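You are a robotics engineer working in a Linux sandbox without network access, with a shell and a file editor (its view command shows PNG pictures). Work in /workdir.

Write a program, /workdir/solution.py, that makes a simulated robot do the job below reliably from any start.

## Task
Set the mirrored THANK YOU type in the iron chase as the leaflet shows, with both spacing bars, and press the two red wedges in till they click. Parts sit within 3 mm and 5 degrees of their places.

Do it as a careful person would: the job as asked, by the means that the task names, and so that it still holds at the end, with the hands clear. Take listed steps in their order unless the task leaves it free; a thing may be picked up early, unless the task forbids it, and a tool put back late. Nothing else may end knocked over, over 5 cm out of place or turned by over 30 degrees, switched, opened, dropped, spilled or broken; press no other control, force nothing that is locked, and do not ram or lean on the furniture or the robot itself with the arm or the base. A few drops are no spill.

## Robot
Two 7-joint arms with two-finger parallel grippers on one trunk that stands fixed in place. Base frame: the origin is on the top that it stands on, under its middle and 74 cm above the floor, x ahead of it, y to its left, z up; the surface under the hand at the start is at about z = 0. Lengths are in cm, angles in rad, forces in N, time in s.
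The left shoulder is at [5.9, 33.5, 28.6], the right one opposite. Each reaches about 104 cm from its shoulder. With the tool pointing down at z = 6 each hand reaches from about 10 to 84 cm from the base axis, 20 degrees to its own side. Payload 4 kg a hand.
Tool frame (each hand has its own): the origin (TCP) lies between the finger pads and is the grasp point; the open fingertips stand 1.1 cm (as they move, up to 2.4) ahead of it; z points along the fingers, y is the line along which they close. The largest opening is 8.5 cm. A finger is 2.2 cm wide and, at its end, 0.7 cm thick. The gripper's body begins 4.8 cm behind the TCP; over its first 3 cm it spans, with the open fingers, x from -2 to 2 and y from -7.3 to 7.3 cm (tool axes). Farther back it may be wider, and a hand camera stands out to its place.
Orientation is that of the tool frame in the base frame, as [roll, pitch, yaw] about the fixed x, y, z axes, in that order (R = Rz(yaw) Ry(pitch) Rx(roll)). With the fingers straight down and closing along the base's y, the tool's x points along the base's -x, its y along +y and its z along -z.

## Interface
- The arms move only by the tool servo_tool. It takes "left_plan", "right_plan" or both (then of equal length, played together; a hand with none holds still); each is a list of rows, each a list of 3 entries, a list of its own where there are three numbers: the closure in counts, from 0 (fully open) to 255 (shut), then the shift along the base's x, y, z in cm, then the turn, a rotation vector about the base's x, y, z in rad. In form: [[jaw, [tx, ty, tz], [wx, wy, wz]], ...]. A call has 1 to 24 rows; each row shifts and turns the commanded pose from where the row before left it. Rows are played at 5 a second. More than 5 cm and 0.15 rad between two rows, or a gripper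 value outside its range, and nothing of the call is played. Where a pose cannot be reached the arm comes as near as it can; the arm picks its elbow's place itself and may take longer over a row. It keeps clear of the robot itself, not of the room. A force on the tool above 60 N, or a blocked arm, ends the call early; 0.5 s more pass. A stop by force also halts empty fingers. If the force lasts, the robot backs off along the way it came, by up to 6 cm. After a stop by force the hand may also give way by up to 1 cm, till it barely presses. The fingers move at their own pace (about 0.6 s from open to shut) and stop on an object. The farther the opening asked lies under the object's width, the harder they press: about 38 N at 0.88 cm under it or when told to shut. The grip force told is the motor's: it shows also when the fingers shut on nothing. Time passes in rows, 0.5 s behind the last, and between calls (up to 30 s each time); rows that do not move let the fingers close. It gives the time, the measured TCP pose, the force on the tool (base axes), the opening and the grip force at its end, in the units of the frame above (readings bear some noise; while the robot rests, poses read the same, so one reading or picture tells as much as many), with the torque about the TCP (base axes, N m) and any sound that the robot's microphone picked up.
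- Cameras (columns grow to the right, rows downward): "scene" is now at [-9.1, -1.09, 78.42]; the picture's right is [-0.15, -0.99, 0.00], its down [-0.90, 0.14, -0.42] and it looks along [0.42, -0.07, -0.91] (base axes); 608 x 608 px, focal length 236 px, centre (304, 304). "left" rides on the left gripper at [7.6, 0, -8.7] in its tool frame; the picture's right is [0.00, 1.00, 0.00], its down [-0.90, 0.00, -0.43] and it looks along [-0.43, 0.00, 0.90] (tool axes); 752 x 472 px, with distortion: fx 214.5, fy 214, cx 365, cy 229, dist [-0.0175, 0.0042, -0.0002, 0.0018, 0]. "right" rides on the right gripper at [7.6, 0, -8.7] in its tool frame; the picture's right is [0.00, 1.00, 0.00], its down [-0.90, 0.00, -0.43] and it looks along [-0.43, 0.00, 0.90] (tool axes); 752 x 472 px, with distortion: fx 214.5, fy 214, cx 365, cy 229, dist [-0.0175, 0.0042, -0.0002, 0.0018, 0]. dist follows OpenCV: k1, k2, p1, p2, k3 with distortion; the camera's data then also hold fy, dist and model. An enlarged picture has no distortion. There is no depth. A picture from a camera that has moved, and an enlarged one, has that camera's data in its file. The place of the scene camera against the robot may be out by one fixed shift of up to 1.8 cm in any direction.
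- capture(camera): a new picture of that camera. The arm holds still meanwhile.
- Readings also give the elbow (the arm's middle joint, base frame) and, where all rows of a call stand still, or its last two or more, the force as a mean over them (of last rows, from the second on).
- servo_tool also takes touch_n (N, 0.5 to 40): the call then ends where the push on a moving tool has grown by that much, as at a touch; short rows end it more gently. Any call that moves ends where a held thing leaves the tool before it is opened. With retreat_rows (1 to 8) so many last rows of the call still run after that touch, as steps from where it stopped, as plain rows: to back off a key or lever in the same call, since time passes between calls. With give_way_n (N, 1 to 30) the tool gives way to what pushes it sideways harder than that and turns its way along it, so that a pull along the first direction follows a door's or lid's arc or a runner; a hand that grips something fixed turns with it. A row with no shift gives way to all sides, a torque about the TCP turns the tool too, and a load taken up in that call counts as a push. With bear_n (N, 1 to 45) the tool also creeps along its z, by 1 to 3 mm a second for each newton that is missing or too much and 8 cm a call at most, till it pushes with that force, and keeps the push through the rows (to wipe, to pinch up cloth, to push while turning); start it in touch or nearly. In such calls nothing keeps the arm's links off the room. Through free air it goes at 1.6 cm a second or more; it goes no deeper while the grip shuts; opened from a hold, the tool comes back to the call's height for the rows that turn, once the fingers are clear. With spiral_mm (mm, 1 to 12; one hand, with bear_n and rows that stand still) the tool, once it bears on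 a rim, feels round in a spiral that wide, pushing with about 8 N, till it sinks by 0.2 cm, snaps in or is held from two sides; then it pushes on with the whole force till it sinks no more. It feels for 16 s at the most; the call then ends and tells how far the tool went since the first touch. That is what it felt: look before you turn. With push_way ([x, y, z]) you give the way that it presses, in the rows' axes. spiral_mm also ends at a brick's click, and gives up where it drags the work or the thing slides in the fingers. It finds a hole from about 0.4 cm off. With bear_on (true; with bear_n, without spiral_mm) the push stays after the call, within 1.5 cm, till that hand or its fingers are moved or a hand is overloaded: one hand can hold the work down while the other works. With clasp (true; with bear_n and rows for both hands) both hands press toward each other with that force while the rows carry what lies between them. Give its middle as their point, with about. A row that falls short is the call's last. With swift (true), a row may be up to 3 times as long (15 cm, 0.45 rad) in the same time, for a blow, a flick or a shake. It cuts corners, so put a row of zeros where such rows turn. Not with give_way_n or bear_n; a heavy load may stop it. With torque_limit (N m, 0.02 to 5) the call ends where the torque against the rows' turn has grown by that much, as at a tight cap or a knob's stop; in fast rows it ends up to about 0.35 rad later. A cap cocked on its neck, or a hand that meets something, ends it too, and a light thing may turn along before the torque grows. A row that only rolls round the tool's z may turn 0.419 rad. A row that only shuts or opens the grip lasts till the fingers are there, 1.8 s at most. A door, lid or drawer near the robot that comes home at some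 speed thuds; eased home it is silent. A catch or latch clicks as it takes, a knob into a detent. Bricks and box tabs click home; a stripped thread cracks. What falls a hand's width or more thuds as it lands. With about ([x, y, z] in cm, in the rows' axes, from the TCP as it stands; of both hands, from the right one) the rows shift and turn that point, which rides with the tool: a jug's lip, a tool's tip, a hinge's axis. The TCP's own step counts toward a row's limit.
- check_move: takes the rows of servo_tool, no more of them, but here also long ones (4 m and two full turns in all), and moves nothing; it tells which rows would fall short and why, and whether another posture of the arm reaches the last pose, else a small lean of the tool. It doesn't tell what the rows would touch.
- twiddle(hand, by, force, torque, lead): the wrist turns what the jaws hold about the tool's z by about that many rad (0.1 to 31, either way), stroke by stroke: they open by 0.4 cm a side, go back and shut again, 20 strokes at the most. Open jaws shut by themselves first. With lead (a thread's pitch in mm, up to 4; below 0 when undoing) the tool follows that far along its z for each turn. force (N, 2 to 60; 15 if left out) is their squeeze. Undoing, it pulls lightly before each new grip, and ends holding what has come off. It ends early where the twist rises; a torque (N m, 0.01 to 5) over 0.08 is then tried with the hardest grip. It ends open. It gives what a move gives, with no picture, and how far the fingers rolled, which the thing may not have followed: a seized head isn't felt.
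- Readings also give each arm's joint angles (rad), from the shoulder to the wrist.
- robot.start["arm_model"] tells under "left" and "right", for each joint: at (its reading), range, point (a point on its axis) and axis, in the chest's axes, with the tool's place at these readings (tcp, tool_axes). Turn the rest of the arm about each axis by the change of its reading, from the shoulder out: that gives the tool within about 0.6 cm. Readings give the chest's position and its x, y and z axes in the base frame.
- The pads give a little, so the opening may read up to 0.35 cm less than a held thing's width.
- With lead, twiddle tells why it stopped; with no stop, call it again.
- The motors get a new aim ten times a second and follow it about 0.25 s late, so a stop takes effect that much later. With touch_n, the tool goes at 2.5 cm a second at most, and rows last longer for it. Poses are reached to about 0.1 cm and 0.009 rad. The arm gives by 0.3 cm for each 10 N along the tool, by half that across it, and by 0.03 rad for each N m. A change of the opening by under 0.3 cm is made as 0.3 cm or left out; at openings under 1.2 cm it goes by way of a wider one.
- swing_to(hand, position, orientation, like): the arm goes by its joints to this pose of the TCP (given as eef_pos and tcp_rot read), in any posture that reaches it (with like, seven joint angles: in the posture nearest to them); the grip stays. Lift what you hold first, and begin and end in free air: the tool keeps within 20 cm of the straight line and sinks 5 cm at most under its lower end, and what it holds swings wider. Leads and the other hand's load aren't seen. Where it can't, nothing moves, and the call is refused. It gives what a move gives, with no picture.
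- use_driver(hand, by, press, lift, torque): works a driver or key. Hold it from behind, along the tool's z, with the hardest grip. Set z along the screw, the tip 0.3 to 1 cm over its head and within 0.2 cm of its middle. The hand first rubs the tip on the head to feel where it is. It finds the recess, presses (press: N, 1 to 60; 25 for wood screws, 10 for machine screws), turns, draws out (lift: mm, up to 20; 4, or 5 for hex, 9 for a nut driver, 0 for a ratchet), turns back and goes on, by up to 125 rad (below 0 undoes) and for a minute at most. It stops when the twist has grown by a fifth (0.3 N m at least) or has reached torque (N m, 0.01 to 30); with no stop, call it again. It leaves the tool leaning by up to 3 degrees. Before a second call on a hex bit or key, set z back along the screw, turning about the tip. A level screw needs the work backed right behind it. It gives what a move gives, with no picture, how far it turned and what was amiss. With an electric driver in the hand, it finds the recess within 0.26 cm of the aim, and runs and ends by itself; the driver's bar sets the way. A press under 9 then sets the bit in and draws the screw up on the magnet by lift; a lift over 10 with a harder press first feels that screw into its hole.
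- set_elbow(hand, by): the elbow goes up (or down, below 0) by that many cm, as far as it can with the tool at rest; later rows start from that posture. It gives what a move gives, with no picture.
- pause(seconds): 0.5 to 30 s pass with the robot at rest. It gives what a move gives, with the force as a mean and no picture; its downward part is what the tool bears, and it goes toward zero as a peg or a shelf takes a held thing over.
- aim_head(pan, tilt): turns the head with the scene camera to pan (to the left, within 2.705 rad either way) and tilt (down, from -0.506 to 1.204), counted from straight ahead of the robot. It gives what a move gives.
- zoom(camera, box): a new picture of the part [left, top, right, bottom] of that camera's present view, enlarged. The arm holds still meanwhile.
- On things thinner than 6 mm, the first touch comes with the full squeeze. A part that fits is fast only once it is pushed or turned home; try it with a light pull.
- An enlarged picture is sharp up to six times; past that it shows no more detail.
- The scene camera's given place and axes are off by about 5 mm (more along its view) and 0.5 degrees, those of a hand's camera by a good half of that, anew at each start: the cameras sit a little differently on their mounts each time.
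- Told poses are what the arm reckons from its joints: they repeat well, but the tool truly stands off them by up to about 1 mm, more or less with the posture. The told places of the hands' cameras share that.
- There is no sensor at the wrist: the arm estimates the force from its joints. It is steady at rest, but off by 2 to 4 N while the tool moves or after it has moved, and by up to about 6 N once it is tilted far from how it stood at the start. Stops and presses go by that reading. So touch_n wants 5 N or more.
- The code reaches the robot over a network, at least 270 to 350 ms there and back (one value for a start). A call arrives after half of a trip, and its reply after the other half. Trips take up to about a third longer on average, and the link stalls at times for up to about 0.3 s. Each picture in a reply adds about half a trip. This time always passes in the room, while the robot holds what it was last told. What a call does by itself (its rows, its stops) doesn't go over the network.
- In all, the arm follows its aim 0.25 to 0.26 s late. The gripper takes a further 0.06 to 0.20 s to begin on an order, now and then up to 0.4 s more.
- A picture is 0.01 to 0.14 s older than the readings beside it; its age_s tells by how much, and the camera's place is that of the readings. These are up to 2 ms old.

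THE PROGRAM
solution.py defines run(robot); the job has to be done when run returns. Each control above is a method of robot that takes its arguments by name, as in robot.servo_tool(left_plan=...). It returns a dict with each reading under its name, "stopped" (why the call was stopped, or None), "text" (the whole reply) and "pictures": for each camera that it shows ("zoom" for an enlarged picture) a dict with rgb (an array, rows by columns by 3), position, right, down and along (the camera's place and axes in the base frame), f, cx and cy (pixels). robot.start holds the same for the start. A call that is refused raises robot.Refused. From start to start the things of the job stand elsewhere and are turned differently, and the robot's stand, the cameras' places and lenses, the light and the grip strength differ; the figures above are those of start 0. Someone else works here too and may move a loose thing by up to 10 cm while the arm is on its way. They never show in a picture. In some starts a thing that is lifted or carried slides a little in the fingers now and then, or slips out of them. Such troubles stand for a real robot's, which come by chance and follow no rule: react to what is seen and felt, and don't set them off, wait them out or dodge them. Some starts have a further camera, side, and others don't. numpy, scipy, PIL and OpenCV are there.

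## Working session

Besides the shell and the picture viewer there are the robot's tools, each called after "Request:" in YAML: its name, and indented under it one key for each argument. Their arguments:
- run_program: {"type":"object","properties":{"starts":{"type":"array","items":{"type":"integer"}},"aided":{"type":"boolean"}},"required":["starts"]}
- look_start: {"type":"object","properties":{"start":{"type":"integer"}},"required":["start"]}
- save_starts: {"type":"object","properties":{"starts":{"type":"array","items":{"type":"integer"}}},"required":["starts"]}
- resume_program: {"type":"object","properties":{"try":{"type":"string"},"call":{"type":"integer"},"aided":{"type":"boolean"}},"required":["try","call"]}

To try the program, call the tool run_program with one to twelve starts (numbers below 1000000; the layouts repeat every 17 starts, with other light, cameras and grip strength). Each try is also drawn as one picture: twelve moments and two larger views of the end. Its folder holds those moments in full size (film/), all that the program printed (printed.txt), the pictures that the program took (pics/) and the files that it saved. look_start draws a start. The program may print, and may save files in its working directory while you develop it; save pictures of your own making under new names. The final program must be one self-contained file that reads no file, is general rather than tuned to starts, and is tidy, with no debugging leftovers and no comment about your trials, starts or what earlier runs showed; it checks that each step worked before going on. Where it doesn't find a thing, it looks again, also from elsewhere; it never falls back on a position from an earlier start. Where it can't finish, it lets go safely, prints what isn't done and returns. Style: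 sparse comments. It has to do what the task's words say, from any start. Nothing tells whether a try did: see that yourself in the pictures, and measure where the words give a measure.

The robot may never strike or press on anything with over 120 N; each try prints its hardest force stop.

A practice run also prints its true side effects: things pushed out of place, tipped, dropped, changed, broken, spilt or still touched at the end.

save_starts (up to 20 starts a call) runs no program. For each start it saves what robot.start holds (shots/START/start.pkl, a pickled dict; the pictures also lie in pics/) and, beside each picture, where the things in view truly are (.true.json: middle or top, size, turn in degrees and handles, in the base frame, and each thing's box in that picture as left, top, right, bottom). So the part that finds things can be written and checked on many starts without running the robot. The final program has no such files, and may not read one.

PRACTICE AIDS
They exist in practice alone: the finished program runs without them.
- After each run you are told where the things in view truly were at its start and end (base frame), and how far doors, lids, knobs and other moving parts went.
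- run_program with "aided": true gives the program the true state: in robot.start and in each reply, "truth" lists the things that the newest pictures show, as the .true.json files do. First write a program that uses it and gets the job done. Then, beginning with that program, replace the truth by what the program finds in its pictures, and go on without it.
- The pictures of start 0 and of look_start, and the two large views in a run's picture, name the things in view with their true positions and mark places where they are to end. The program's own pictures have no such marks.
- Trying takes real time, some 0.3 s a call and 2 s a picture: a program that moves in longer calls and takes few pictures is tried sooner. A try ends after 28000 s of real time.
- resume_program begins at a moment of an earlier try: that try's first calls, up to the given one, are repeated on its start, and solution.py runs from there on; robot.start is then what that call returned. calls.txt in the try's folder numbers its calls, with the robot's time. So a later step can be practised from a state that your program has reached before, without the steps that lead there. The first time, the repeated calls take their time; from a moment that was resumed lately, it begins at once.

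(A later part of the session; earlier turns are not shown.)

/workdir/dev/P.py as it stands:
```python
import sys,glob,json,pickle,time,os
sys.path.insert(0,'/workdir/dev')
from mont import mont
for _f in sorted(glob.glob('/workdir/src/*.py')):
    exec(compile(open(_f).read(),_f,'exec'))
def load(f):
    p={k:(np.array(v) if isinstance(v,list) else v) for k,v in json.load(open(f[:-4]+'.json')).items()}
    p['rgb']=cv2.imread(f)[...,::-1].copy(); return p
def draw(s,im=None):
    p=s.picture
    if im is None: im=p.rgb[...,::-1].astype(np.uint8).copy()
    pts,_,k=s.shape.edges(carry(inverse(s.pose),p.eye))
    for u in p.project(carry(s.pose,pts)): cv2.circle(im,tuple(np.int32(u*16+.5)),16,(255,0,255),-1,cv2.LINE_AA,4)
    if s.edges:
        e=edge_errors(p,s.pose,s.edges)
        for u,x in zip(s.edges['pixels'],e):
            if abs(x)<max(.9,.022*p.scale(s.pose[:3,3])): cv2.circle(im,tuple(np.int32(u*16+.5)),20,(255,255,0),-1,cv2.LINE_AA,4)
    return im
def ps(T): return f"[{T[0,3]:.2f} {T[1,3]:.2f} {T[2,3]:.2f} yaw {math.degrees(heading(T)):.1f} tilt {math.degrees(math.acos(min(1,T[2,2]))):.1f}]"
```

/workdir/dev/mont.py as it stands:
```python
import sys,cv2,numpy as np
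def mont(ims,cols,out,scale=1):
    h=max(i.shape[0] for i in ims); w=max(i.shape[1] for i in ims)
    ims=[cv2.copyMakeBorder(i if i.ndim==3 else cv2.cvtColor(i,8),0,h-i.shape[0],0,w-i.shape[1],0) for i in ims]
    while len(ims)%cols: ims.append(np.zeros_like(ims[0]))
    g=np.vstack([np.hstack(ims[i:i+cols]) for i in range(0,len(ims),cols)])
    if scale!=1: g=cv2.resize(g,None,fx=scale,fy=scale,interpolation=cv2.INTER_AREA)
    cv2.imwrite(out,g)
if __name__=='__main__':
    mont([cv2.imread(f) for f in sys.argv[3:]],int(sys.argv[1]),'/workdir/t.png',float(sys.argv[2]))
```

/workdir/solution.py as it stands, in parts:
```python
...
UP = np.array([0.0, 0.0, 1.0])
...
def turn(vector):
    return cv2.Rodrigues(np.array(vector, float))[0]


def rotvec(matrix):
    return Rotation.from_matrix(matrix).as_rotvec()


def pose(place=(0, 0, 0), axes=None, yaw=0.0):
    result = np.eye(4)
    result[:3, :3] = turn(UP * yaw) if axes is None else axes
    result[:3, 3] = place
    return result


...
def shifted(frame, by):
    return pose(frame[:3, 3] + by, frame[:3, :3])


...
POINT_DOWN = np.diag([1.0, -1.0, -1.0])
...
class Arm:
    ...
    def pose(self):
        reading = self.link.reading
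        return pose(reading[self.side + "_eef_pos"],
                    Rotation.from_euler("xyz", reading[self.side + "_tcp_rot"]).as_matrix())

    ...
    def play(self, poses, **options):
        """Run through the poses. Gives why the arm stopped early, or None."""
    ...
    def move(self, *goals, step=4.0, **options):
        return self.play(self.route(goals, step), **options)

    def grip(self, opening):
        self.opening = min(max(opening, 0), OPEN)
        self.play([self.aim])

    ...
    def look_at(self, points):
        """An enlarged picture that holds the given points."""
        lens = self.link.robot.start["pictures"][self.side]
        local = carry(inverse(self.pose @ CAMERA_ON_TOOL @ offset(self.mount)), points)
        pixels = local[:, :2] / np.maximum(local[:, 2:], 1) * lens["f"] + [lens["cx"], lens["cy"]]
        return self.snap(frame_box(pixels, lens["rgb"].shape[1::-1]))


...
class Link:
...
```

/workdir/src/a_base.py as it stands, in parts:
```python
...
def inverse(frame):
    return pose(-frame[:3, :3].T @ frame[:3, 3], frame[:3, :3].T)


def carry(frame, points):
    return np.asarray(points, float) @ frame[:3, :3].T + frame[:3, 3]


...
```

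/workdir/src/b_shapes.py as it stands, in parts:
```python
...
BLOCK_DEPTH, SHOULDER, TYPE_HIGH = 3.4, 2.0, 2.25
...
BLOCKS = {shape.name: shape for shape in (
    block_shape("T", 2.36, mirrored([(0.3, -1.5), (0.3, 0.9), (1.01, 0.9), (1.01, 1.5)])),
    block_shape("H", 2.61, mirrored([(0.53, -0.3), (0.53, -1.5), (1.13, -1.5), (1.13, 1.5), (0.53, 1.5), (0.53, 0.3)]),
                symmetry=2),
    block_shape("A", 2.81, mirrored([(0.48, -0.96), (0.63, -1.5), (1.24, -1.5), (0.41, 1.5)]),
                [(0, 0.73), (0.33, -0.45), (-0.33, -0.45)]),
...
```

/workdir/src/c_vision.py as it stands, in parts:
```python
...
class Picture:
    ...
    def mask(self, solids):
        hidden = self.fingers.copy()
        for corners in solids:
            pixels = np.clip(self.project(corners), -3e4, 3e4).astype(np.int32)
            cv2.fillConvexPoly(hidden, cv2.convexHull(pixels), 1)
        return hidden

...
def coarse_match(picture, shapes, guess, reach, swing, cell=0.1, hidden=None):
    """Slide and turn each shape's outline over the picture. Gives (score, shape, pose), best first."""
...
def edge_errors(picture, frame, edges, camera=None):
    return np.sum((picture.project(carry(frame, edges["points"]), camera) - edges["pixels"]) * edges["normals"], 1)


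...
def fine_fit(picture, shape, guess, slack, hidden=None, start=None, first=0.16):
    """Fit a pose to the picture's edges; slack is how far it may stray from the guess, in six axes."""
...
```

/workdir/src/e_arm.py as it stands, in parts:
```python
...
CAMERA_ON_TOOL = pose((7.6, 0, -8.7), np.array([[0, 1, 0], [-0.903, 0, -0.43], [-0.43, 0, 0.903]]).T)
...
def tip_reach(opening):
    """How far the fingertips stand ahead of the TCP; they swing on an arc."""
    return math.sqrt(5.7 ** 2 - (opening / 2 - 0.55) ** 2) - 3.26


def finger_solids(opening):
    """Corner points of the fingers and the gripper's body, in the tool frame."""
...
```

```bash
cd /workdir && cut -c1-170 runs/007_start4/printed.txt | head -110
```

```text
long         t 15.6 [-0.3  0.1 -0.6] [ 3.59 -0.01 -5.  ] F [1.3 0.  0.6] w 8.52 0.0 None []
still        t 16.6 [-0.3  0.1 -0.3] [ 1.59 -0.01 -7.  ] F [1.3 0.  0.5] w 8.52 0.1 None []
still        t 17.6 [-0.3  0.2 -0.4] [ 1.59 -0.01 -7.  ] F [1.2 0.  0.5] w 8.52 0.0 None []
still        t 18.7 [-0.3  0.2 -0.4] [ 1.59 -0.01 -7.  ] F [1.2 0.  0.5] w 8.52 0.0 None []
still4       t 20.3 [-0.3  0.2 -0.4] [ 1.59 -0.01 -7.  ] F [1.2 0.  0.6] w 8.52 0.0 None []
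still4       t 21.9 [-0.3  0.2 -0.4] [ 1.59 -0.01 -7.  ] F [1.3 0.  0.6] w 8.52 0.0 None []
pause        t 23.7 [-0.3  0.2 -0.4] [ 1.59 -0.01 -7.  ] F [1.2 0.  0.6] w 8.52 0.0 None []
grip         t 25.2 [-0.3  0.2 -0.4] [ 1.59 -0.01 -7.  ] F [1.3 0.  0.5] w 4.91 0.0 None []
grip         t 26.4 [-0.3  0.2 -0.4] [ 1.59 -0.01 -7.  ] F [1.2 0.1 0.6] w 2.92 0.0 None []
grip         t 27.5 [-0.3  0.2 -0.4] [ 1.59 -0.01 -7.  ] F [1.4 0.  0.6] w 4.91 0.1 None []
y 0.001      t 28.5 [-0.3   0.19 -0.4 ] [ 1.59 -0.01 -7.  ] F [1.3 0.1 0.5] w 4.91 0.0 None []
y -0.001     t 29.6 [-0.3  0.2 -0.4] [ 1.59 -0.01 -7.  ] F [1.3 0.1 0.5] w 4.91 0.1 None []
y 0.001      t 30.6 [-0.3   0.19 -0.4 ] [ 1.59 -0.01 -7.  ] F [1.3 0.  0.6] w 4.91 0.1 None []
y -0.001     t 31.6 [-0.3  0.2 -0.4] [ 1.59 -0.01 -7.  ] F [1.3 0.  0.5] w 4.91 0.0 None []
y 0.01       t 32.6 [-0.3  0.1 -0.4] [ 1.59 -0.01 -7.  ] F [1.3 0.  0.4] w 4.91 0.1 None []
y -0.01      t 33.6 [-0.3  0.2 -0.4] [ 1.59 -0.01 -7.  ] F [1.3 0.1 0.5] w 4.91 0.0 None []
y 0.01       t 34.6 [-0.3  0.1 -0.4] [ 1.59 -0.01 -7.  ] F [1.2 0.1 0.5] w 4.91 0.0 None []
y -0.01      t 35.6 [-0.3  0.2 -0.4] [ 1.59 -0.01 -7.  ] F [1.3 0.1 0.5] w 4.91 0.0 None []
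y 0.03       t 36.6 [-0.3 -0.1 -0.4] [ 1.59 -0.01 -7.  ] F [1.3 0.1 0.5] w 4.91 0.1 None []
y -0.03      t 37.7 [-0.3  0.2 -0.4] [ 1.59 -0.01 -7.  ] F [1.3 0.  0.5] w 4.91 0.1 None []
y 0.03       t 38.7 [-0.3 -0.1 -0.4] [ 1.59 -0.01 -7.  ] F [1.2 0.1 0.5] w 4.91 0.1 None []
y -0.03      t 39.7 [-0.3  0.2 -0.4] [ 1.59 -0.01 -7.  ] F [1.3 0.  0.4] w 4.91 0.1 None []
y 0.1        t 40.8 [-0.2 -0.1 -0.2] [ 1.59 -0.01 -7.  ] F [ 1.   0.1 -0.2] w 4.91 0.1 None []
y -0.1       t 41.8 [-0.3  0.  -0.2] [ 1.59 -0.01 -7.  ] F [ 0.2  0.5 -0.1] w 4.91 0.1 None []
y 0.1        t 42.9 [-0.1  0.  -0.4] [ 1.59 -0.01 -7.  ] F [ 0.6 -0.1  0.2] w 4.91 0.1 None []
y -0.1       t 43.9 [-0.2 -0.1 -0.1] [ 1.59 -0.01 -7.  ] F [ 0.5 -0.1  0.3] w 4.91 0.0 None []
y 0.3        t 44.9 [-0.1  0.  -0.3] [ 1.59 -0.01 -7.  ] F [0.3 0.2 0.5] w 4.91 0.1 None []
y -0.3       t 45.9 [-0.4 -0.2 -0.4] [ 1.59 -0.01 -7.  ] F [0.  0.8 0. ] w 4.91 0.2 None []
y 0.3        t 47.0 [-0.2 -0.5  0.8] [ 1.59 -0.01 -7.  ] F [0.1 0.  0. ] w 4.91 0.1 None []
y -0.3       t 48.1 [-0.2 -0.1  0.1] [ 1.59 -0.01 -7.  ] F [-0.3  0.6 -0.3] w 4.91 0.0 None []
y 1          t 49.1 [ 0.  -0.4 -0.5] [ 1.59 -0.01 -7.  ] F [ 1.1 -0.3  0.2] w 4.91 0.0 None []
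y -1         t 50.1 [ 0.  -0.1  0. ] [ 3.59 -0.01 -7.  ] F [-0.1  0.4 -0.2] w 4.91 0.1 None []
y 1          t 51.3 [ 0.  -0.5  0.2] [ 1.59 -0.01 -7.  ] F [ 1.1 -0.8  0.4] w 4.91 0.1 None []
y -1         t 52.3 [0.  0.  0.5] [ 3.59 -0.01 -7.  ] F [-0.2 -0.5 -0.1] w 4.91 0.2 None []
z+still      t 54.3 [-0.2 -0.4  0.2] [ 1.59 -0.01 -7.  ] F [ 0.  -0.2  0.5] w 4.91 0.1 None []
z+still      t 56.3 [-0.4  0.1  0.1] [ 1.59 -0.01 -7.  ] F [ 0.6 -0.4  1.4] w 4.91 0.1 None []
z+still      t 58.3 [-0.1 -0.4  0.2] [ 1.59 -0.01 -7.  ] F [1.2 0.5 0.6] w 4.91 0.0 None []
z+still      t 60.3 [-0.1 -0.1  0. ] [ 1.59 -0.01 -7.  ] F [ 0.2 -0.4  1.2] w 4.91 0.0 None []
z+still      t 62.3 [ 0.  -0.3 -0.2] [ 1.59 -0.01 -7.  ] F [-0.4  0.5  0.8] w 4.91 0.1 None []
z+still      t 64.3 [-0.4 -0.3  0.2] [ 1.59 -0.01 -7.  ] F [-0.1 -0.4  0.4] w 4.91 0.1 None []
z touch      t 66.7 [-0.3 -0.1  0.4] [ 1.59 -0.01 -7.  ] F [ 0.9 -0.4 -0.1] w 4.91 0.1 None []
z touch      t 69.2 [-0.2 -0.5  0. ] [ 1.59 -0.01 -7.  ] F [ 0.2 -0.2  0.6] w 4.91 0.0 None []
z touch      t 71.5 [ 0.2 -0.5  0.4] [ 1.59 -0.01 -7.  ] F [ 0.4 -1.1  0.2] w 4.91 0.1 None []
z touch      t 74.0 [-0.2 -0.3  0. ] [ 1.59 -0.01 -7.  ] F [0.9 0.1 1.2] w 4.91 0.2 None []
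z touch      t 76.4 [ 0.2 -0.7  0.3] [ 1.59 -0.01 -7.  ] F [-0.3 -0.3 -0.6] w 4.91 0.1 None []
z touch      t 78.8 [-0.1 -0.4 -0.1] [ 1.6   1.99 -7.  ] F [ 0.4 -0.9  1. ] w 4.91 0.0 None []
[33.15 -4.42 0.10 yaw -90.3 tilt 0.3] 0.6071712970733643
[33.17 -4.64 0.34 yaw -90.1 tilt 0.1] 0.9483488202095032
[33.11 -4.55 0.07 yaw -90.2 tilt 0.5] 0.5959339141845703
[32.97 -4.45 0.09 yaw -90.0 tilt 0.2] 0.5995174646377563
[ 79.54  10.33 370.11   0.38  -1.19  -0.27] [33.11 -4.47 0.00 yaw -90.1 tilt 0.0]
no plan K
N [47.73 -12.28 0.00 yaw -161.5 tilt 0.0] 0.9399999380111694
at           t 110.3 [ 0.65 -0.97 -0.83] [-1.51 -0.51 -0.33] F [-0.2  0.2  0.8] w 5.44 0.0 None []
grip         t 112.2 [ 0.55 -1.07 -0.43] [-1.51 -0.51 -0.33] F [-0.2  0.2  0.9] w 3.4 38.8 None []
lift         t 114.0 [ 0.05 -1.07 -0.53] [-1.51 -0.51 -0.33] F [0.1 0.2 0.2] w 3.4 39.0 None []
 in hand [-0.02 0.02 0.28 yaw 0.5 tilt 4.5] 0.48696842789649963
hover        t 117.7 [ 0.38 -1.14  0.16] [ 2.  -0.6 -0.7] F [ 0.2 -1.2  0.5] w 3.4 38.4 None []
 in hand [-0.13 0.05 0.03 yaw 0.1 tilt 0.9] 0.9494799375534058
 chase [33.12 -4.47 0.00 yaw -90.1 tilt 0.0] 0.9591360092163086
down         t 121.2 [ 0.1  -1.34 -0.33] [ 1.94 -2.16  0.51] F [-0.6  0.1  1.1] w 3.4 38.9 None []
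slide        t 123.0 [-0.5  -1.83 -0.53] [-0.07 -2.15 -1.49] F [-1.8 -0.4  0.8] w 3.4 38.6 None []
push         t 124.7 [-0.2  -2.43 -0.63] [-0.06 -0.15 -1.47] F [-3.3 -1.3  1.1] w 3.4 39.4 None []
push         t 126.3 [-0.21 -2.73 -0.43] [-0.06 -0.15 -1.47] F [-2.8 -1.3  0.8] w 3.4 38.6 None []
open         t 127.7 [ 0.79 -1.53 -0.63] [-0.06 -0.15 -1.47] F [0.  0.  1.1] w 4.49 0.0 None []
 chase [33.09 -4.47 0.00 yaw -90.1 tilt 0.0] 0.9829683899879456
 placed [-0.20 0.02 0.00 yaw 0.1 tilt 0.0] 0.8999999761581421
A [11.62 -20.55 0.00 yaw 133.7 tilt 0.0] 0.9819278120994568
at           t 140.6 [ 0.17 -1.73 -1.23] [ 0.37 -1.85 -3.1 ] F [1.  0.2 0.7] w 5.47 0.1 None []
grip         t 142.1 [ 0.17 -1.73 -1.23] [ 0.37 -1.85 -3.1 ] F [0.9 0.1 0.9] w 3.4 38.8 None []
lift         t 143.9 [ 0.17 -2.03 -0.73] [-2.58 -1.64 -3.1 ] F [ 0.2 -0.5 -0.3] w 3.4 39.1 None []
 in hand [0.05 0.18 0.06 yaw 0.1 tilt 0.4] 0.9358974099159241
hover        t 149.6 [ 0.12 -1.53 -1.04] [-2.01  1.58  1.16] F [-0.2 -0.2  0.3] w 3.4 39.4 None []
 in hand [-0.05 -0.06 0.07 yaw 0.6 tilt 0.5] 0.9675324559211731
 chase [33.11 -4.44 0.00 yaw -90.1 tilt 0.0] 0.9472704529762268
down         t 153.0 [ 0.54 -1.99 -0.  ] [ 1.02  1.74 -4.8 ] F [0.1 0.2 2.3] w 3.4 39.0 None []
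slide        t 154.8 [-1.26 -2.59  0.1 ] [-1.92  5.79 -4.79] F [-1.2 -1.6  3.5] w 3.4 39.3 None []
push         t 156.5 [-1.07 -2.89  0.2 ] [-1.92  5.79 -4.79] F [-1.2 -2.4  2.9] w 3.4 39.1 None []
push         t 158.1 [-1.07 -2.79  0.3 ] [-1.92  5.79 -4.79] F [-1.5 -2.4  2.7] w 3.4 39.1 None []
open         t 159.3 [-0.07 -1.79 -1.  ] [ 0.08  5.76 -2.79] F [ 1.8  0.1 -0.5] w 4.49 0.1 None []
 chase [33.10 -4.45 0.00 yaw -90.1 tilt 0.0] 0.9526462554931641
 placed [-0.17 -0.02 0.00 yaw -1.0 tilt 0.0] 0.8493976593017578
no plan H
T [31.57 9.83 0.00 yaw -119.9 tilt 0.0] 0.8920863270759583
at           t 168.1 [ 0.27 -1.94 -0.83] [ 0.3   0.51 -3.17] F [-0.4  0.2  1.3] w 5.47 0.1 None []
grip         t 169.5 [ 0.37 -2.04 -1.03] [-0.79 -1.38 -3.17] F [-0.4  0.2  1.4] w 3.4 39.1 None []
lift         t 171.3 [ 0.17 -1.44 -0.73] [-0.79 -1.38 -3.17] F [ 0.2 -0.5  0.1] w 3.4 39.4 None []
 in hand [0.05 0.02 0.03 yaw 0.2 tilt 0.3] 0.9520153403282166
hover        t 174.2 [ 0.12 -2.33 -1.24] [ 3.98  0.56 -3.88] F [0.2 0.9 0.9] w 3.4 38.7 None []
 in hand [-0.03 0.01 0.06 yaw -0.0 tilt 0.6] 0.9616122841835022
 chase [33.10 -4.47 0.00 yaw -90.1 tilt 0.0] 0.9592475891113281
down         t 178.1 [0. 0. 0.] [0. 0. 0.] F [0.5 0.  0.3] w 3.4 39.3 stopped in row 11 (left hand): the force on the tool changed by as much as was asked; the commanded 
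slide        t 180.9 [-1.74 -4.22  9.67] [-14.76   0.02  -4.12] F [-2.3 -1.5 15.5] w 3.4 39.4 None []
push         t 182.6 [-1.45 -5.22  9.47] [-16.78  -1.96  -5.13] F [-0.4 -2.7 15. ] w 3.4 39.1 None []
push         t 184.2 [-1.15 -6.52  9.27] [-19.78  -1.95  -4.12] F [-1.  -3.8 14.8] w 3.4 39.5 None []
open         t 185.8 [-1.55 -6.22  9.17] [-18.78  -1.95  -4.12] F [-0.5  0.4 -0.7] w 4.49 0.0 None []
 chase [33.11 -4.46 0.00 yaw -90.1 tilt 0.0] 0.974517822265625
 placed [-0.44 -0.11 0.00 yaw -0.4 tilt 0.0] 0.21007195115089417
time: 187.6
left_eef_pos: [37.81, -9.53, 8.18]
left_tcp_rot: [-3.136, 0.007, -1.579]
left_force: [1.1, -0.5, -0.6]
left_moment: [-0.03, 0.21, -0.17]
left_grip_width: 4.49
left_finger_force: 0.0
left_joint angles: [0.789, 0.777, -0.243, 1.496, 0.229, 0.899, 0.473]
left_elbow: [27.1, 12.51, 58.69]
right_eef_pos: [28.03, -61.06, 35.08]
right_tcp_rot: [3.137, 0.0, -0.902]
right_force: [1.0, 1.7, 0.0]
```

View /workdir/runs/007_start4/film.png

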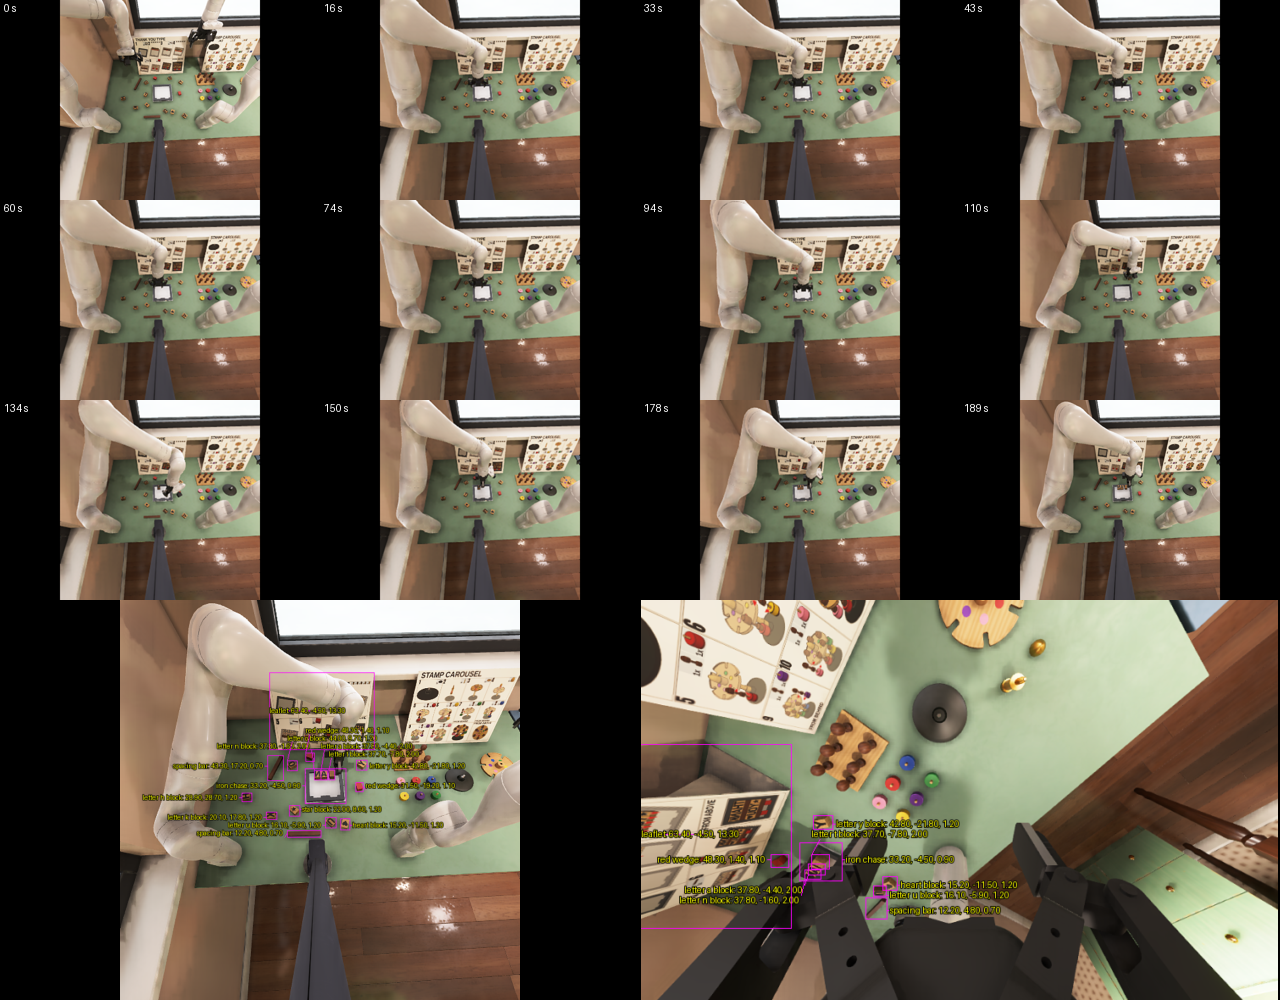

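```bash
cd /workdir && cut -c1-400 runs/007_start4/calls.txt | sed -n '1,4p;48,70p'; ls runs/007_start4/pics | tail -30; ls runs/007_start4 runs/007_start4/film
```

```text
1 4.2 s servo_tool
2 8.4 s servo_tool
3 12.2 s servo_tool
4 15.6 s servo_tool
48 76.4 s servo_tool
49 78.8 s servo_tool
50 80.2 s servo_tool
51 85.6 s servo_tool
52 86.0 s zoom
53 89.1 s servo_tool
54 89.4 s zoom
55 93.5 s servo_tool
56 93.8 s zoom
57 97.3 s servo_tool
58 97.7 s zoom
59 102.6 s servo_tool
60 107.4 s servo_tool
61 107.8 s zoom
62 110.3 s servo_tool
63 112.2 s servo_tool
64 114.0 s servo_tool
65 114.3 s zoom
66 117.7 s servo_tool
67 118.1 s zoom
68 118.6 s zoom
69 121.2 s servo_tool
70 123.0 s servo_tool
086_zoom.json
086_zoom.png
094_zoom.json
094_zoom.png
095_zoom.json
095_zoom.png
099_zoom.json
099_zoom.png
104_zoom.json
104_zoom.png
107_zoom.json
107_zoom.png
108_zoom.json
108_zoom.png
116_zoom.json
116_zoom.png
117_zoom.json
117_zoom.png
119_zoom.json
119_zoom.png
124_zoom.json
124_zoom.png
126_zoom.json
126_zoom.png
127_zoom.json
127_zoom.png
136_zoom.json
136_zoom.png
137_zoom.json
137_zoom.png
runs/007_start4:
calls.txt
film
film.png
pics
printed.txt
solution.py

runs/007_start4/film:
00_0s.png
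01_16s.png
02_33s.png
03_43s.png
04_60s.png
05_74s.png
06_94s.png
07_110s.png
08_134s.png
09_150s.png
10_178s.png
11_189s.png
```

```bash
cd /workdir && python3 dev/mont.py 3 0.8 $(ls runs/007_start4/pics/*zoom.png | tail -12)
```

```text
(no output)
```

View /workdir/t.png

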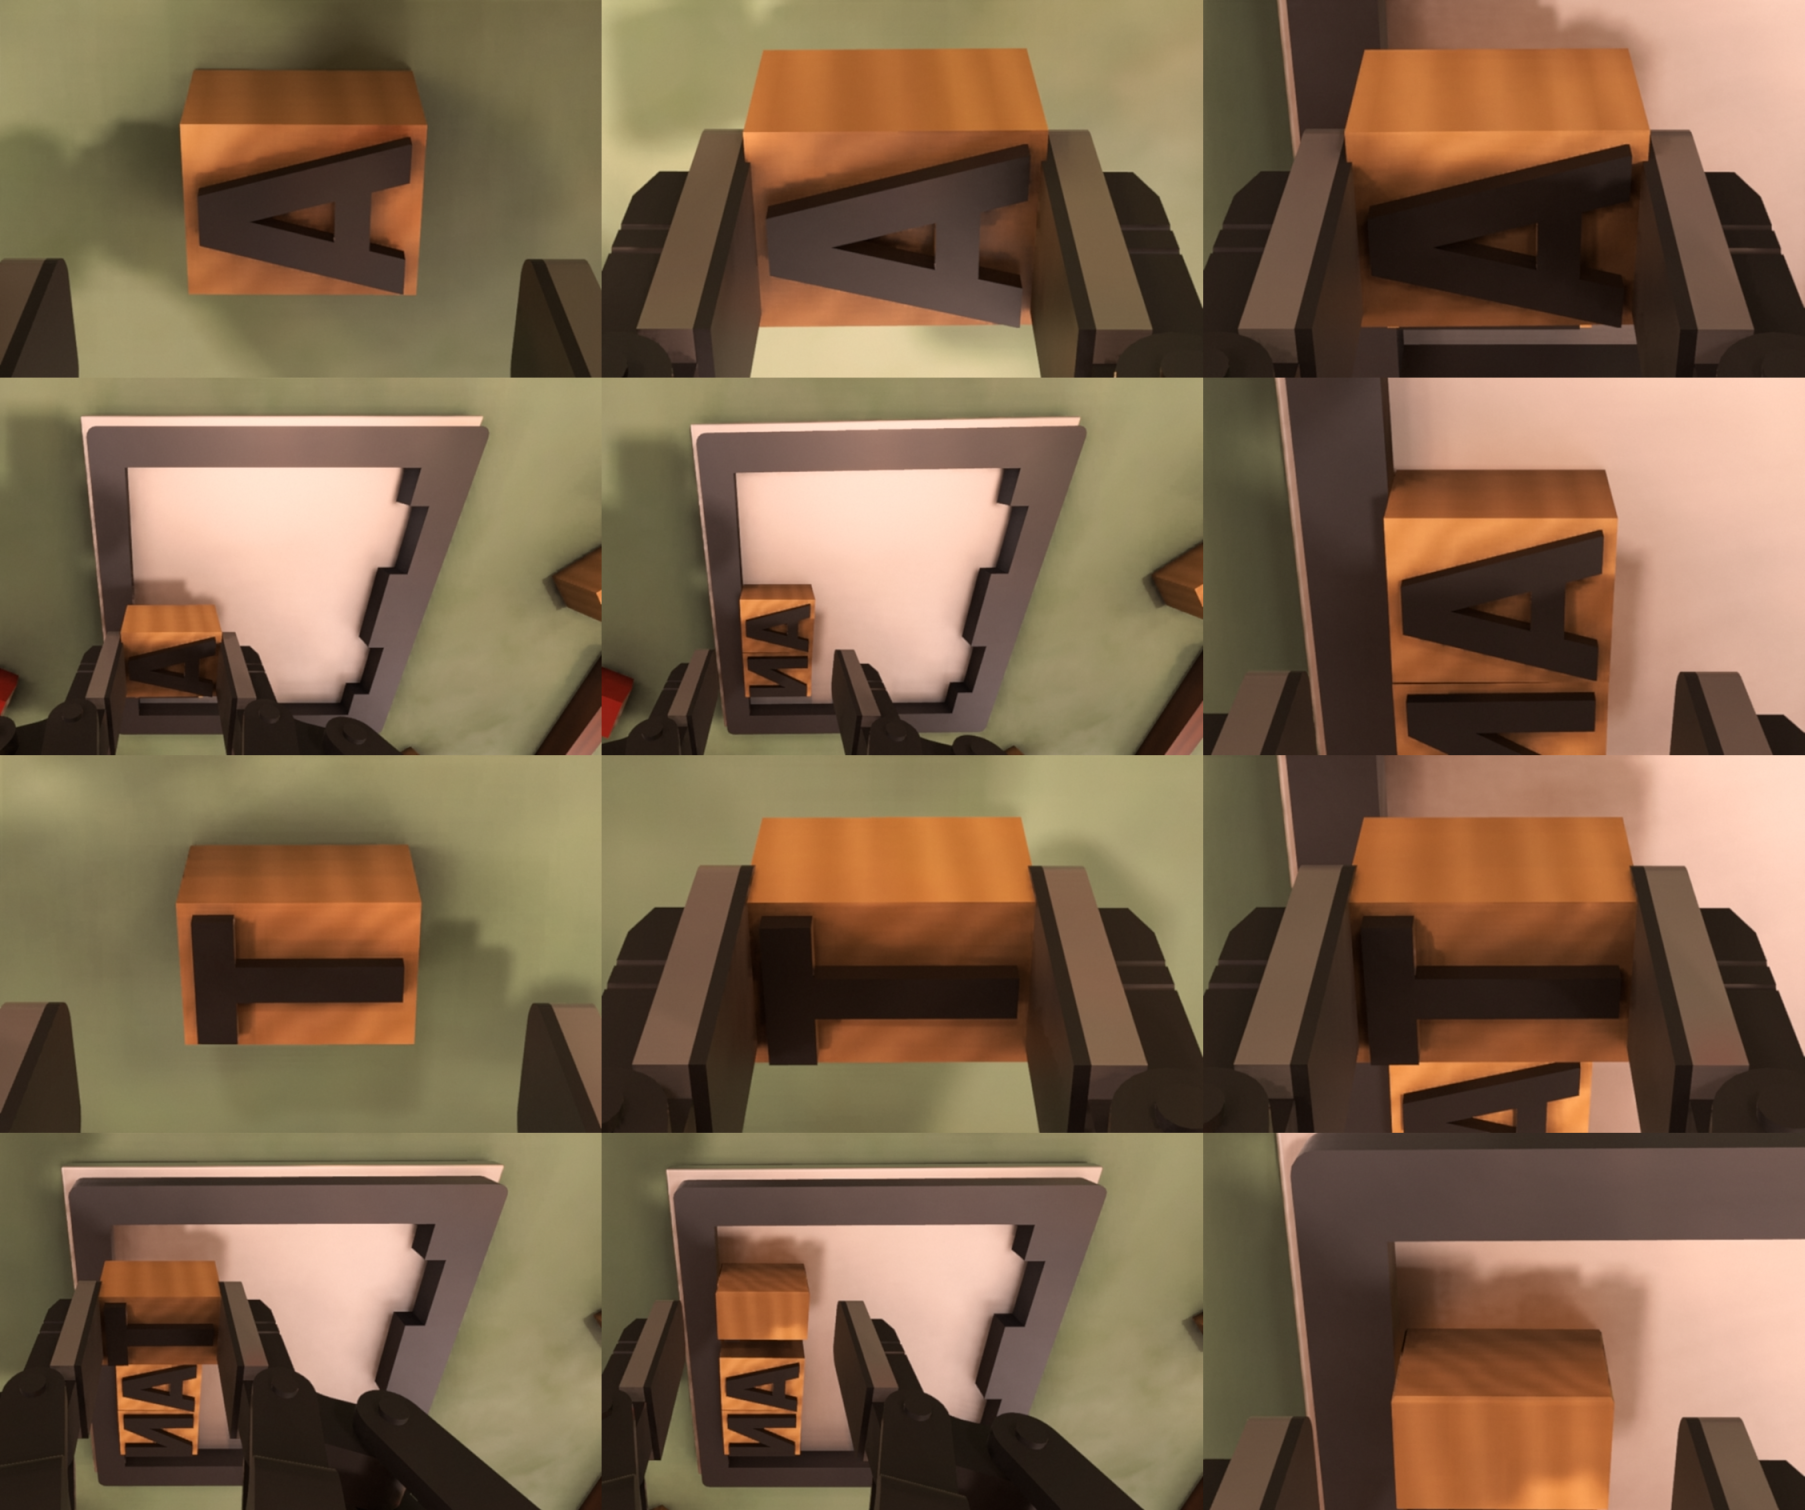

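```bash
cd /workdir && cat > dev/e5.py <<'E'

def tool(p,psi,pitch=0): return pose(p,turn(UP*psi)@POINT_DOWN@turn([0,pitch,0]))
def run(robot):
    np.set_printoptions(precision=2,suppress=True,linewidth=200)
    k=Link(robot); L,R=Arm(k,'left'),Arm(k,'right')
    def err(t=''):
        print(f'{t:12s}','t',k.reading['time'],10*(L.pose[:3,3]-L.aim[:3,3]),1000*rotvec(L.pose[:3,:3]@L.aim[:3,:3].T),'F',L.force,k.reading['stopped'])
    R.move(tool((28,-61,35),-.9))
    home=tool((33,-1,12),0)
    L.move(home); err('long')
    rng=np.random.default_rng(1)
    def wig():
        e=[]
        for i in range(4):
            L.play([shifted(home,rng.normal(0,.7,3))]); e.append(10*(L.pose[:3,3]-L.aim[:3,3]))
        print('   mean',np.mean(e,0))
    wig()
    for name,g in (('down',tool((33,-1,7),0)),('far',tool((45,-12,9),0)),('spin',tool((33,-1,12),-2.6)),('spin2',tool((33,-1,12),1.2)),('near',tool((20,8,9),-1)),('right',tool((14,-18,9),-1))):
        for rep in range(2):
            L.move(g); err(name); L.move(home); err('  home')
        wig()
    L.look_at([[33,-1,0]]); wig()
    # stiffness on the table
    L.grip(0); L.move(tool((28,1,3.5),0)); err('above')
    L.move(tool((28,1,2),0),step=.2,touch_n=5); print(L.pose[2,3],L.force)
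    for i in range(8):
        L.play([shifted(L.aim,[0,0,-.15])]); err('press')
    for i in range(4):
        L.play([shifted(L.aim,[0,.15,0])]); err('side')
    for i in range(4):
        L.play([shifted(L.aim,[.15,0,0])]); err('side')
    L.move(shifted(L.aim,[0,0,4])); err('up')
E
cat src/*.py dev/e5.py > solution.py
```

```text
(no output)
```

Request:
run_program:
  starts: [4]
  aided: true

```text
start 4: the program ran to its end; ended at 144 s after 81 calls; force stops 0; side effects: none; picture: runs/008_start4/film.png
truly, at the start (base frame, cm): iron chase middle [33.2, -4.5, 0.9], turned -90.0 degrees; letter t block middle [31.6, 9.8, 1.2], turned -120.0 degrees; letter h block middle [28.9, 28.7, 1.2], turned -170.0 degrees; letter a block middle [11.7, -20.6, 1.2], turned 134.0 degrees; letter n block middle [47.8, -12.3, 1.2], turned -162.0 degrees; letter k block middle [20.1, 17.8, 1.2], turned -1.0 degrees; star block middle [22.0, 8.6, 1.2], turned 136.0 degrees; letter y block middle [42.8, -21.8, 1.2], turned -42.0 degrees; letter o block middle [44.0, 9.7, 1.2], turned 33.0 degrees; letter u block middle [16.1, -5.9, 1.2], turned 133.0 degrees; heart block middle [15.2, -11.5, 1.2], turned 71.0 degrees; spacing bar middle [12.2, 4.8, 0.7], turned -91.0 degrees; spacing bar middle [43.3, 17.2, 0.7], turned 158.0 degrees; red wedge middle [48.3, 1.4, 1.1], turned 61.0 degrees; red wedge middle [31.5, -19.2, 1.1], turned -172.0 degrees; leaflet middle [63.4, -4.5, 13.3], turned -90.0 degrees
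truly, at the end (base frame, cm): iron chase middle [33.2, -4.5, 0.9], turned -90.0 degrees; letter t block middle [31.6, 9.8, 1.2], turned -120.0 degrees; letter h block middle [28.9, 28.7, 1.2], turned -170.0 degrees; letter a block middle [11.7, -20.6, 1.2], turned 134.0 degrees; letter n block middle [47.8, -12.3, 1.2], turned -162.0 degrees; letter k block middle [20.1, 17.8, 1.2], turned -1.0 degrees; star block middle [22.0, 8.6, 1.2], turned 136.0 degrees; letter y block middle [42.8, -21.8, 1.2], turned -42.0 degrees; letter o block middle [44.0, 9.7, 1.2], turned 33.0 degrees; letter u block middle [16.1, -5.9, 1.2], turned 133.0 degrees; heart block middle [15.2, -11.5, 1.2], turned 71.0 degrees; spacing bar middle [12.2, 4.8, 0.7], turned -91.0 degrees; spacing bar middle [43.3, 17.2, 0.7], turned 158.0 degrees; red wedge middle [48.3, 1.4, 1.1], turned 61.0 degrees; red wedge middle [31.5, -19.2, 1.1], turned -172.0 degrees; leaflet middle [63.4, -4.5, 13.3], turned -90.0 degrees
-0.76  3.  ] F [ 1.  -0.3  0.3] None
  home       t 75.5 [-1.5  0.9  0.1] [ 1.59 -2.   -2.  ] F [0.2 0.6 0.3] None
spin2        t 78.7 [-2.1  0.6 -0.2] [-1.3  -3.35 -1.  ] F [ 0.6 -0.5  0.8] None
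  home       t 81.9 [-1.3 -0.1 -0.1] [-0.6 -4.  -3. ] F [-0.1  0.1  0.9] None
   mean [-1.69  0.67 -0.31]
near         t 88.8 [-2.2  0.2 -0.1] [ 0.25 -4.1  -6.  ] F [ 0.5 -0.8  0.2] None
  home       t 91.6 [-1.9  0.1 -0.4] [-1.59  2.   -1.  ] F [0.2 0.  0.1] None
near         t 94.4 [-1.8  0.5  0. ] [ 0.86 -1.34 -4.  ] F [ 0.6 -0.7  0.9] None
  home       t 97.2 [-1.8  0.1 -0.7] [-1.6  4.   2. ] F [ 0.1 -0.4 -0.2] None
   mean [-1.76  0.9  -0.68]
right        t 104.2 [-1.9  1.1 -0.9] [-3.69 -1.66 -3.  ] F [ 0.2 -0.2  0.6] None
  home       t 107.0 [-1.3  0.8 -0.2] [1.59 0.   2.  ] F [ 0.4 -1.  -0.5] None
right        t 109.8 [-2.1  1.  -1.1] [-0.32  0.5  -4.  ] F [-0.6 -0.6  1. ] None
  home       t 112.7 [-1.6  1.2  0.3] [-0.59 -2.   -2.  ] F [0.6 0.5 0.9] None
   mean [-2.07  0.57 -0.44]
   mean [-2.03  1.06 -0.49]
above        t 124.8 [ 2.5 -1.1  6.9] [-5.58 -9.01  1.97] F [ 5.8  1.9 16. ] None
4.21 [ 1.  -1.1  1.6]
press        t 127.4 [0.4 0.1 1.4] [0. 0. 0.] F [ 0.9 -0.2  5.2] None
press        t 128.4 [0.5 0.1 2.9] [1.   2.   0.01] F [0.7 0.3 7.8] None
press        t 129.4 [0.5 0.1 4.3] [1.   2.   0.01] F [ 0.3  0.8 10. ] None
press        t 130.4 [0.5 0.1 5.8] [1.   4.   0.01] F [-0.1  1.8 14.7] None
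press        t 131.4 [0.5 0.1 7.3] [ 1.    4.   -1.99] F [-0.4  2.4 17.1] None
press        t 132.5 [0.5 0.1 8.8] [ 1.    4.   -1.99] F [-0.9  3.3 21.7] None
press        t 133.5 [ 0.5  0.2 10.2] [ 1.    5.   -1.99] F [-1.2  3.8 24.1] None
press        t 134.6 [ 0.5  0.2 11.7] [ 1.    5.   -1.99] F [-1.6  4.8 28.7] None
side         t 135.6 [ 0.5 -1.3 11.7] [-2.99  5.   -2.02] F [-1.9  3.4 28.4] None
side         t 136.6 [ 0.4 -2.7 11.7] [-6.    4.01 -2.04] F [-2.3  0.2 27.3] None
side         t 137.6 [ 0.4 -4.1 11.7] [-10.     4.01  -2.07] F [-2.4 -1.5 26.8] None
side         t 138.6 [ 0.4 -5.5 11.7] [-12.99   4.03  -4.09] F [-2.8 -5.  25.8] None
side         t 139.6 [-1.  -5.5 11.7] [-12.99   6.03  -4.08] F [-4.6 -5.2 26.1] None
side         t 140.6 [-2.3 -5.5 11.7] [-12.98   9.03  -5.06] F [-7.8 -5.  26.7] None
side         t 141.7 [-2.9 -5.2 11.6] [-11.98   9.03  -5.05] F [-8.  -4.  27.1] None
side         t 142.7 [-3.5 -4.8 11.7] [-11.97  11.03  -5.04] F [-8.2 -4.3 26.8] None
up           t 144.3 [ 0.3 -0.  -0.2] [ 1.   -0.    0.01] F [0.2 0.  0.6] None
```

```bash
cd /workdir && cut -c1-170 $(ls -d runs/* | tail -1)/printed.txt
```

```text
long         t 15.6 [-0.3  0.1 -0.6] [ 3.59 -0.01 -5.  ] F [1.3 0.  0.6] None
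   mean [-0.12 -0.04 -0.  ]
down         t 21.3 [-0.3  0.2 -0.7] [ 3.6   1.99 -7.  ] F [ 1.  -0.6  0.2] None
  home       t 22.9 [0.1 0.3 0.2] [ 1.59 -0.01 -7.  ] F [0.7 0.  0. ] None
down         t 24.5 [-0.5  0.  -0.4] [ 3.6   1.99 -7.  ] F [ 0.3 -0.1  1.3] None
  home       t 26.1 [-0.1  0.   0. ] [ 1.59 -0.01 -7.  ] F [ 0.6 -0.4 -1. ] None
   mean [-0.21 -0.1   0.18]
far          t 32.4 [-0.1  0.2 -0.4] [3.59 2.   2.  ] F [0.3 0.2 1.2] None
  home       t 34.6 [-1.   0.2 -0.1] [-0.59 -2.    2.  ] F [ 0.6  0.4 -0.3] None
far          t 36.8 [-0.5  0.7 -0.5] [3.59 2.   2.  ] F [-0.2 -0.4  0.5] None
  home       t 39.0 [-1.1  0.3 -0.1] [-0.41 -2.    2.  ] F [ 1.2 -0.7  0.3] None
   mean [-0.5   0.1  -0.07]
spin         t 48.6 [-1.5  0.7  0.3] [-1.36 -0.82  0.  ] F [ 0.9 -1.  -0.8] None
  home       t 54.0 [-1.5  0.7  0.1] [-3.59  2.   -2.  ] F [ 0.8 -0.3  1. ] None
spin         t 59.5 [-1.4  0.6  0.4] [-1.37 -0.82 -4.  ] F [ 0.5 -0.7  0.5] None
  home       t 64.9 [-1.9 -0.4  0.1] [-0.41  0.   -4.  ] F [ 1.1 -0.6  0.2] None
   mean [-1.26  0.05  0.34]
spin2        t 72.2 [-2.4  0.4 -0.2] [-2.44 -0.76  3.  ] F [ 1.  -0.3  0.3] None
  home       t 75.5 [-1.5  0.9  0.1] [ 1.59 -2.   -2.  ] F [0.2 0.6 0.3] None
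spin2        t 78.7 [-2.1  0.6 -0.2] [-1.3  -3.35 -1.  ] F [ 0.6 -0.5  0.8] None
  home       t 81.9 [-1.3 -0.1 -0.1] [-0.6 -4.  -3. ] F [-0.1  0.1  0.9] None
   mean [-1.69  0.67 -0.31]
near         t 88.8 [-2.2  0.2 -0.1] [ 0.25 -4.1  -6.  ] F [ 0.5 -0.8  0.2] None
  home       t 91.6 [-1.9  0.1 -0.4] [-1.59  2.   -1.  ] F [0.2 0.  0.1] None
near         t 94.4 [-1.8  0.5  0. ] [ 0.86 -1.34 -4.  ] F [ 0.6 -0.7  0.9] None
  home       t 97.2 [-1.8  0.1 -0.7] [-1.6  4.   2. ] F [ 0.1 -0.4 -0.2] None
   mean [-1.76  0.9  -0.68]
right        t 104.2 [-1.9  1.1 -0.9] [-3.69 -1.66 -3.  ] F [ 0.2 -0.2  0.6] None
  home       t 107.0 [-1.3  0.8 -0.2] [1.59 0.   2.  ] F [ 0.4 -1.  -0.5] None
right        t 109.8 [-2.1  1.  -1.1] [-0.32  0.5  -4.  ] F [-0.6 -0.6  1. ] None
  home       t 112.7 [-1.6  1.2  0.3] [-0.59 -2.   -2.  ] F [0.6 0.5 0.9] None
   mean [-2.07  0.57 -0.44]
   mean [-2.03  1.06 -0.49]
above        t 124.8 [ 2.5 -1.1  6.9] [-5.58 -9.01  1.97] F [ 5.8  1.9 16. ] None
4.21 [ 1.  -1.1  1.6]
press        t 127.4 [0.4 0.1 1.4] [0. 0. 0.] F [ 0.9 -0.2  5.2] None
press        t 128.4 [0.5 0.1 2.9] [1.   2.   0.01] F [0.7 0.3 7.8] None
press        t 129.4 [0.5 0.1 4.3] [1.   2.   0.01] F [ 0.3  0.8 10. ] None
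press        t 130.4 [0.5 0.1 5.8] [1.   4.   0.01] F [-0.1  1.8 14.7] None
press        t 131.4 [0.5 0.1 7.3] [ 1.    4.   -1.99] F [-0.4  2.4 17.1] None
press        t 132.5 [0.5 0.1 8.8] [ 1.    4.   -1.99] F [-0.9  3.3 21.7] None
press        t 133.5 [ 0.5  0.2 10.2] [ 1.    5.   -1.99] F [-1.2  3.8 24.1] None
press        t 134.6 [ 0.5  0.2 11.7] [ 1.    5.   -1.99] F [-1.6  4.8 28.7] None
side         t 135.6 [ 0.5 -1.3 11.7] [-2.99  5.   -2.02] F [-1.9  3.4 28.4] None
side         t 136.6 [ 0.4 -2.7 11.7] [-6.    4.01 -2.04] F [-2.3  0.2 27.3] None
side         t 137.6 [ 0.4 -4.1 11.7] [-10.     4.01  -2.07] F [-2.4 -1.5 26.8] None
side         t 138.6 [ 0.4 -5.5 11.7] [-12.99   4.03  -4.09] F [-2.8 -5.  25.8] None
side         t 139.6 [-1.  -5.5 11.7] [-12.99   6.03  -4.08] F [-4.6 -5.2 26.1] None
side         t 140.6 [-2.3 -5.5 11.7] [-12.98   9.03  -5.06] F [-7.8 -5.  26.7] None
side         t 141.7 [-2.9 -5.2 11.6] [-11.98   9.03  -5.05] F [-8.  -4.  27.1] None
side         t 142.7 [-3.5 -4.8 11.7] [-11.97  11.03  -5.04] F [-8.2 -4.3 26.8] None
up           t 144.3 [ 0.3 -0.  -0.2] [ 1.   -0.    0.01] F [0.2 0.  0.6] None
```

```bash
cd /workdir && cat runs/007_start4/pics/104_zoom.json; echo; cat runs/007_start4/pics/107_zoom.json; echo; cat > dev/g8.py <<'E'
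from P import *
np.set_printoptions(precision=3,suppress=True,linewidth=200)
mount=np.array([ 79.54,10.33,370.11,0.38,-1.19,-0.27])/1000
for n,name in ((104,'A'),(107,'A'),(124,'T'),(126,'T')):
    p=Picture(load(f'runs/007_start4/pics/{n:03d}_zoom.png'),mount)
    tool=p.told@inverse(CAMERA_ON_TOOL)
    p.fingers=p.mask([carry(tool,s) for s in finger_solids(3.4)])
    G=pose((0,0,SHOULDER-.8+tip_reach(3.3)),POINT_DOWN)
    g=tool@inverse(G)
    for sl in ([.3,.3,.3,.1,.1,.1],[.3,.3,.002,.1,.1,.1],[.3,.3,.002,.001,.001,.1]):
        st=coarse_match(p,[BLOCKS[name]],g,.5,.05,.05)[0][2]
        s=fine_fit(p,BLOCKS[name],g,np.array(sl),start=st)
        d=inverse(g)@s.pose
        print(n,name,d[:3,3],rotvec(d[:3,:3]),round(s.support,2), edge_errors(p,s.pose,s.edges).std())
    cv2.imwrite(f'/tmp/a{n}.png',draw(s))
E
python3 dev/g8.py; python3 dev/mont.py 2 1 /tmp/a104.png /tmp/a107.png /tmp/a124.png /tmp/a126.png
```

```text
{"position": [6.25, -15.21, 16.37], "right": [0.7255, 0.6882, 0.001], "down": [0.6204, -0.6547, 0.4318], "along": [0.2978, -0.3126, -0.902], "f": 1271.9, "cx": 373.7, "cy": 29.5, "age_s": 0.036}
{"position": [37.59, -12.28, 16.38], "right": [-1.0, 0.0011, 0.0031], "down": [0.0023, 0.903, 0.4298], "along": [-0.0024, 0.4298, -0.903], "f": 1271.9, "cx": 373.7, "cy": 29.5, "age_s": 0.048}
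104 A [0.075 0.012 0.159] [ 0.014 -0.006  0.   ] 0.93 0.583282050266954
104 A [-0.092  0.006  0.   ] [ 0.016  0.017 -0.002] 0.77 0.5220215713815197
104 A [-0.066 -0.013  0.001] [-0.     0.002  0.011] 0.7 0.9414387559318982
107 A [0.081 0.015 0.17 ] [ 0.015 -0.006 -0.001] 0.94 0.6427512915680847
107 A [-0.097  0.015  0.   ] [ 0.02   0.019 -0.004] 0.8 0.6743235048736299
107 A [-0.067 -0.012  0.001] [-0.     0.002  0.011] 0.72 1.0678649290394024
124 T [-0.185  0.019  0.127] [ 0.002 -0.006  0.003] 0.96 0.6175538786419762
124 T [-0.252  0.017  0.001] [-0.005 -0.019  0.005] 0.72 1.3183535876279258
124 T [-0.294  0.027  0.001] [-0.     0.     0.003] 0.71 1.4194967216011614
126 T [-0.192 -0.042  0.115] [-0.021 -0.007  0.018] 0.96 0.7790140386414792
126 T [-0.251 -0.03   0.001] [-0.019 -0.02   0.016] 0.7 1.455725539943724
126 T [-0.294 -0.002  0.001] [-0.    -0.     0.004] 0.71 1.5793702034928776
```

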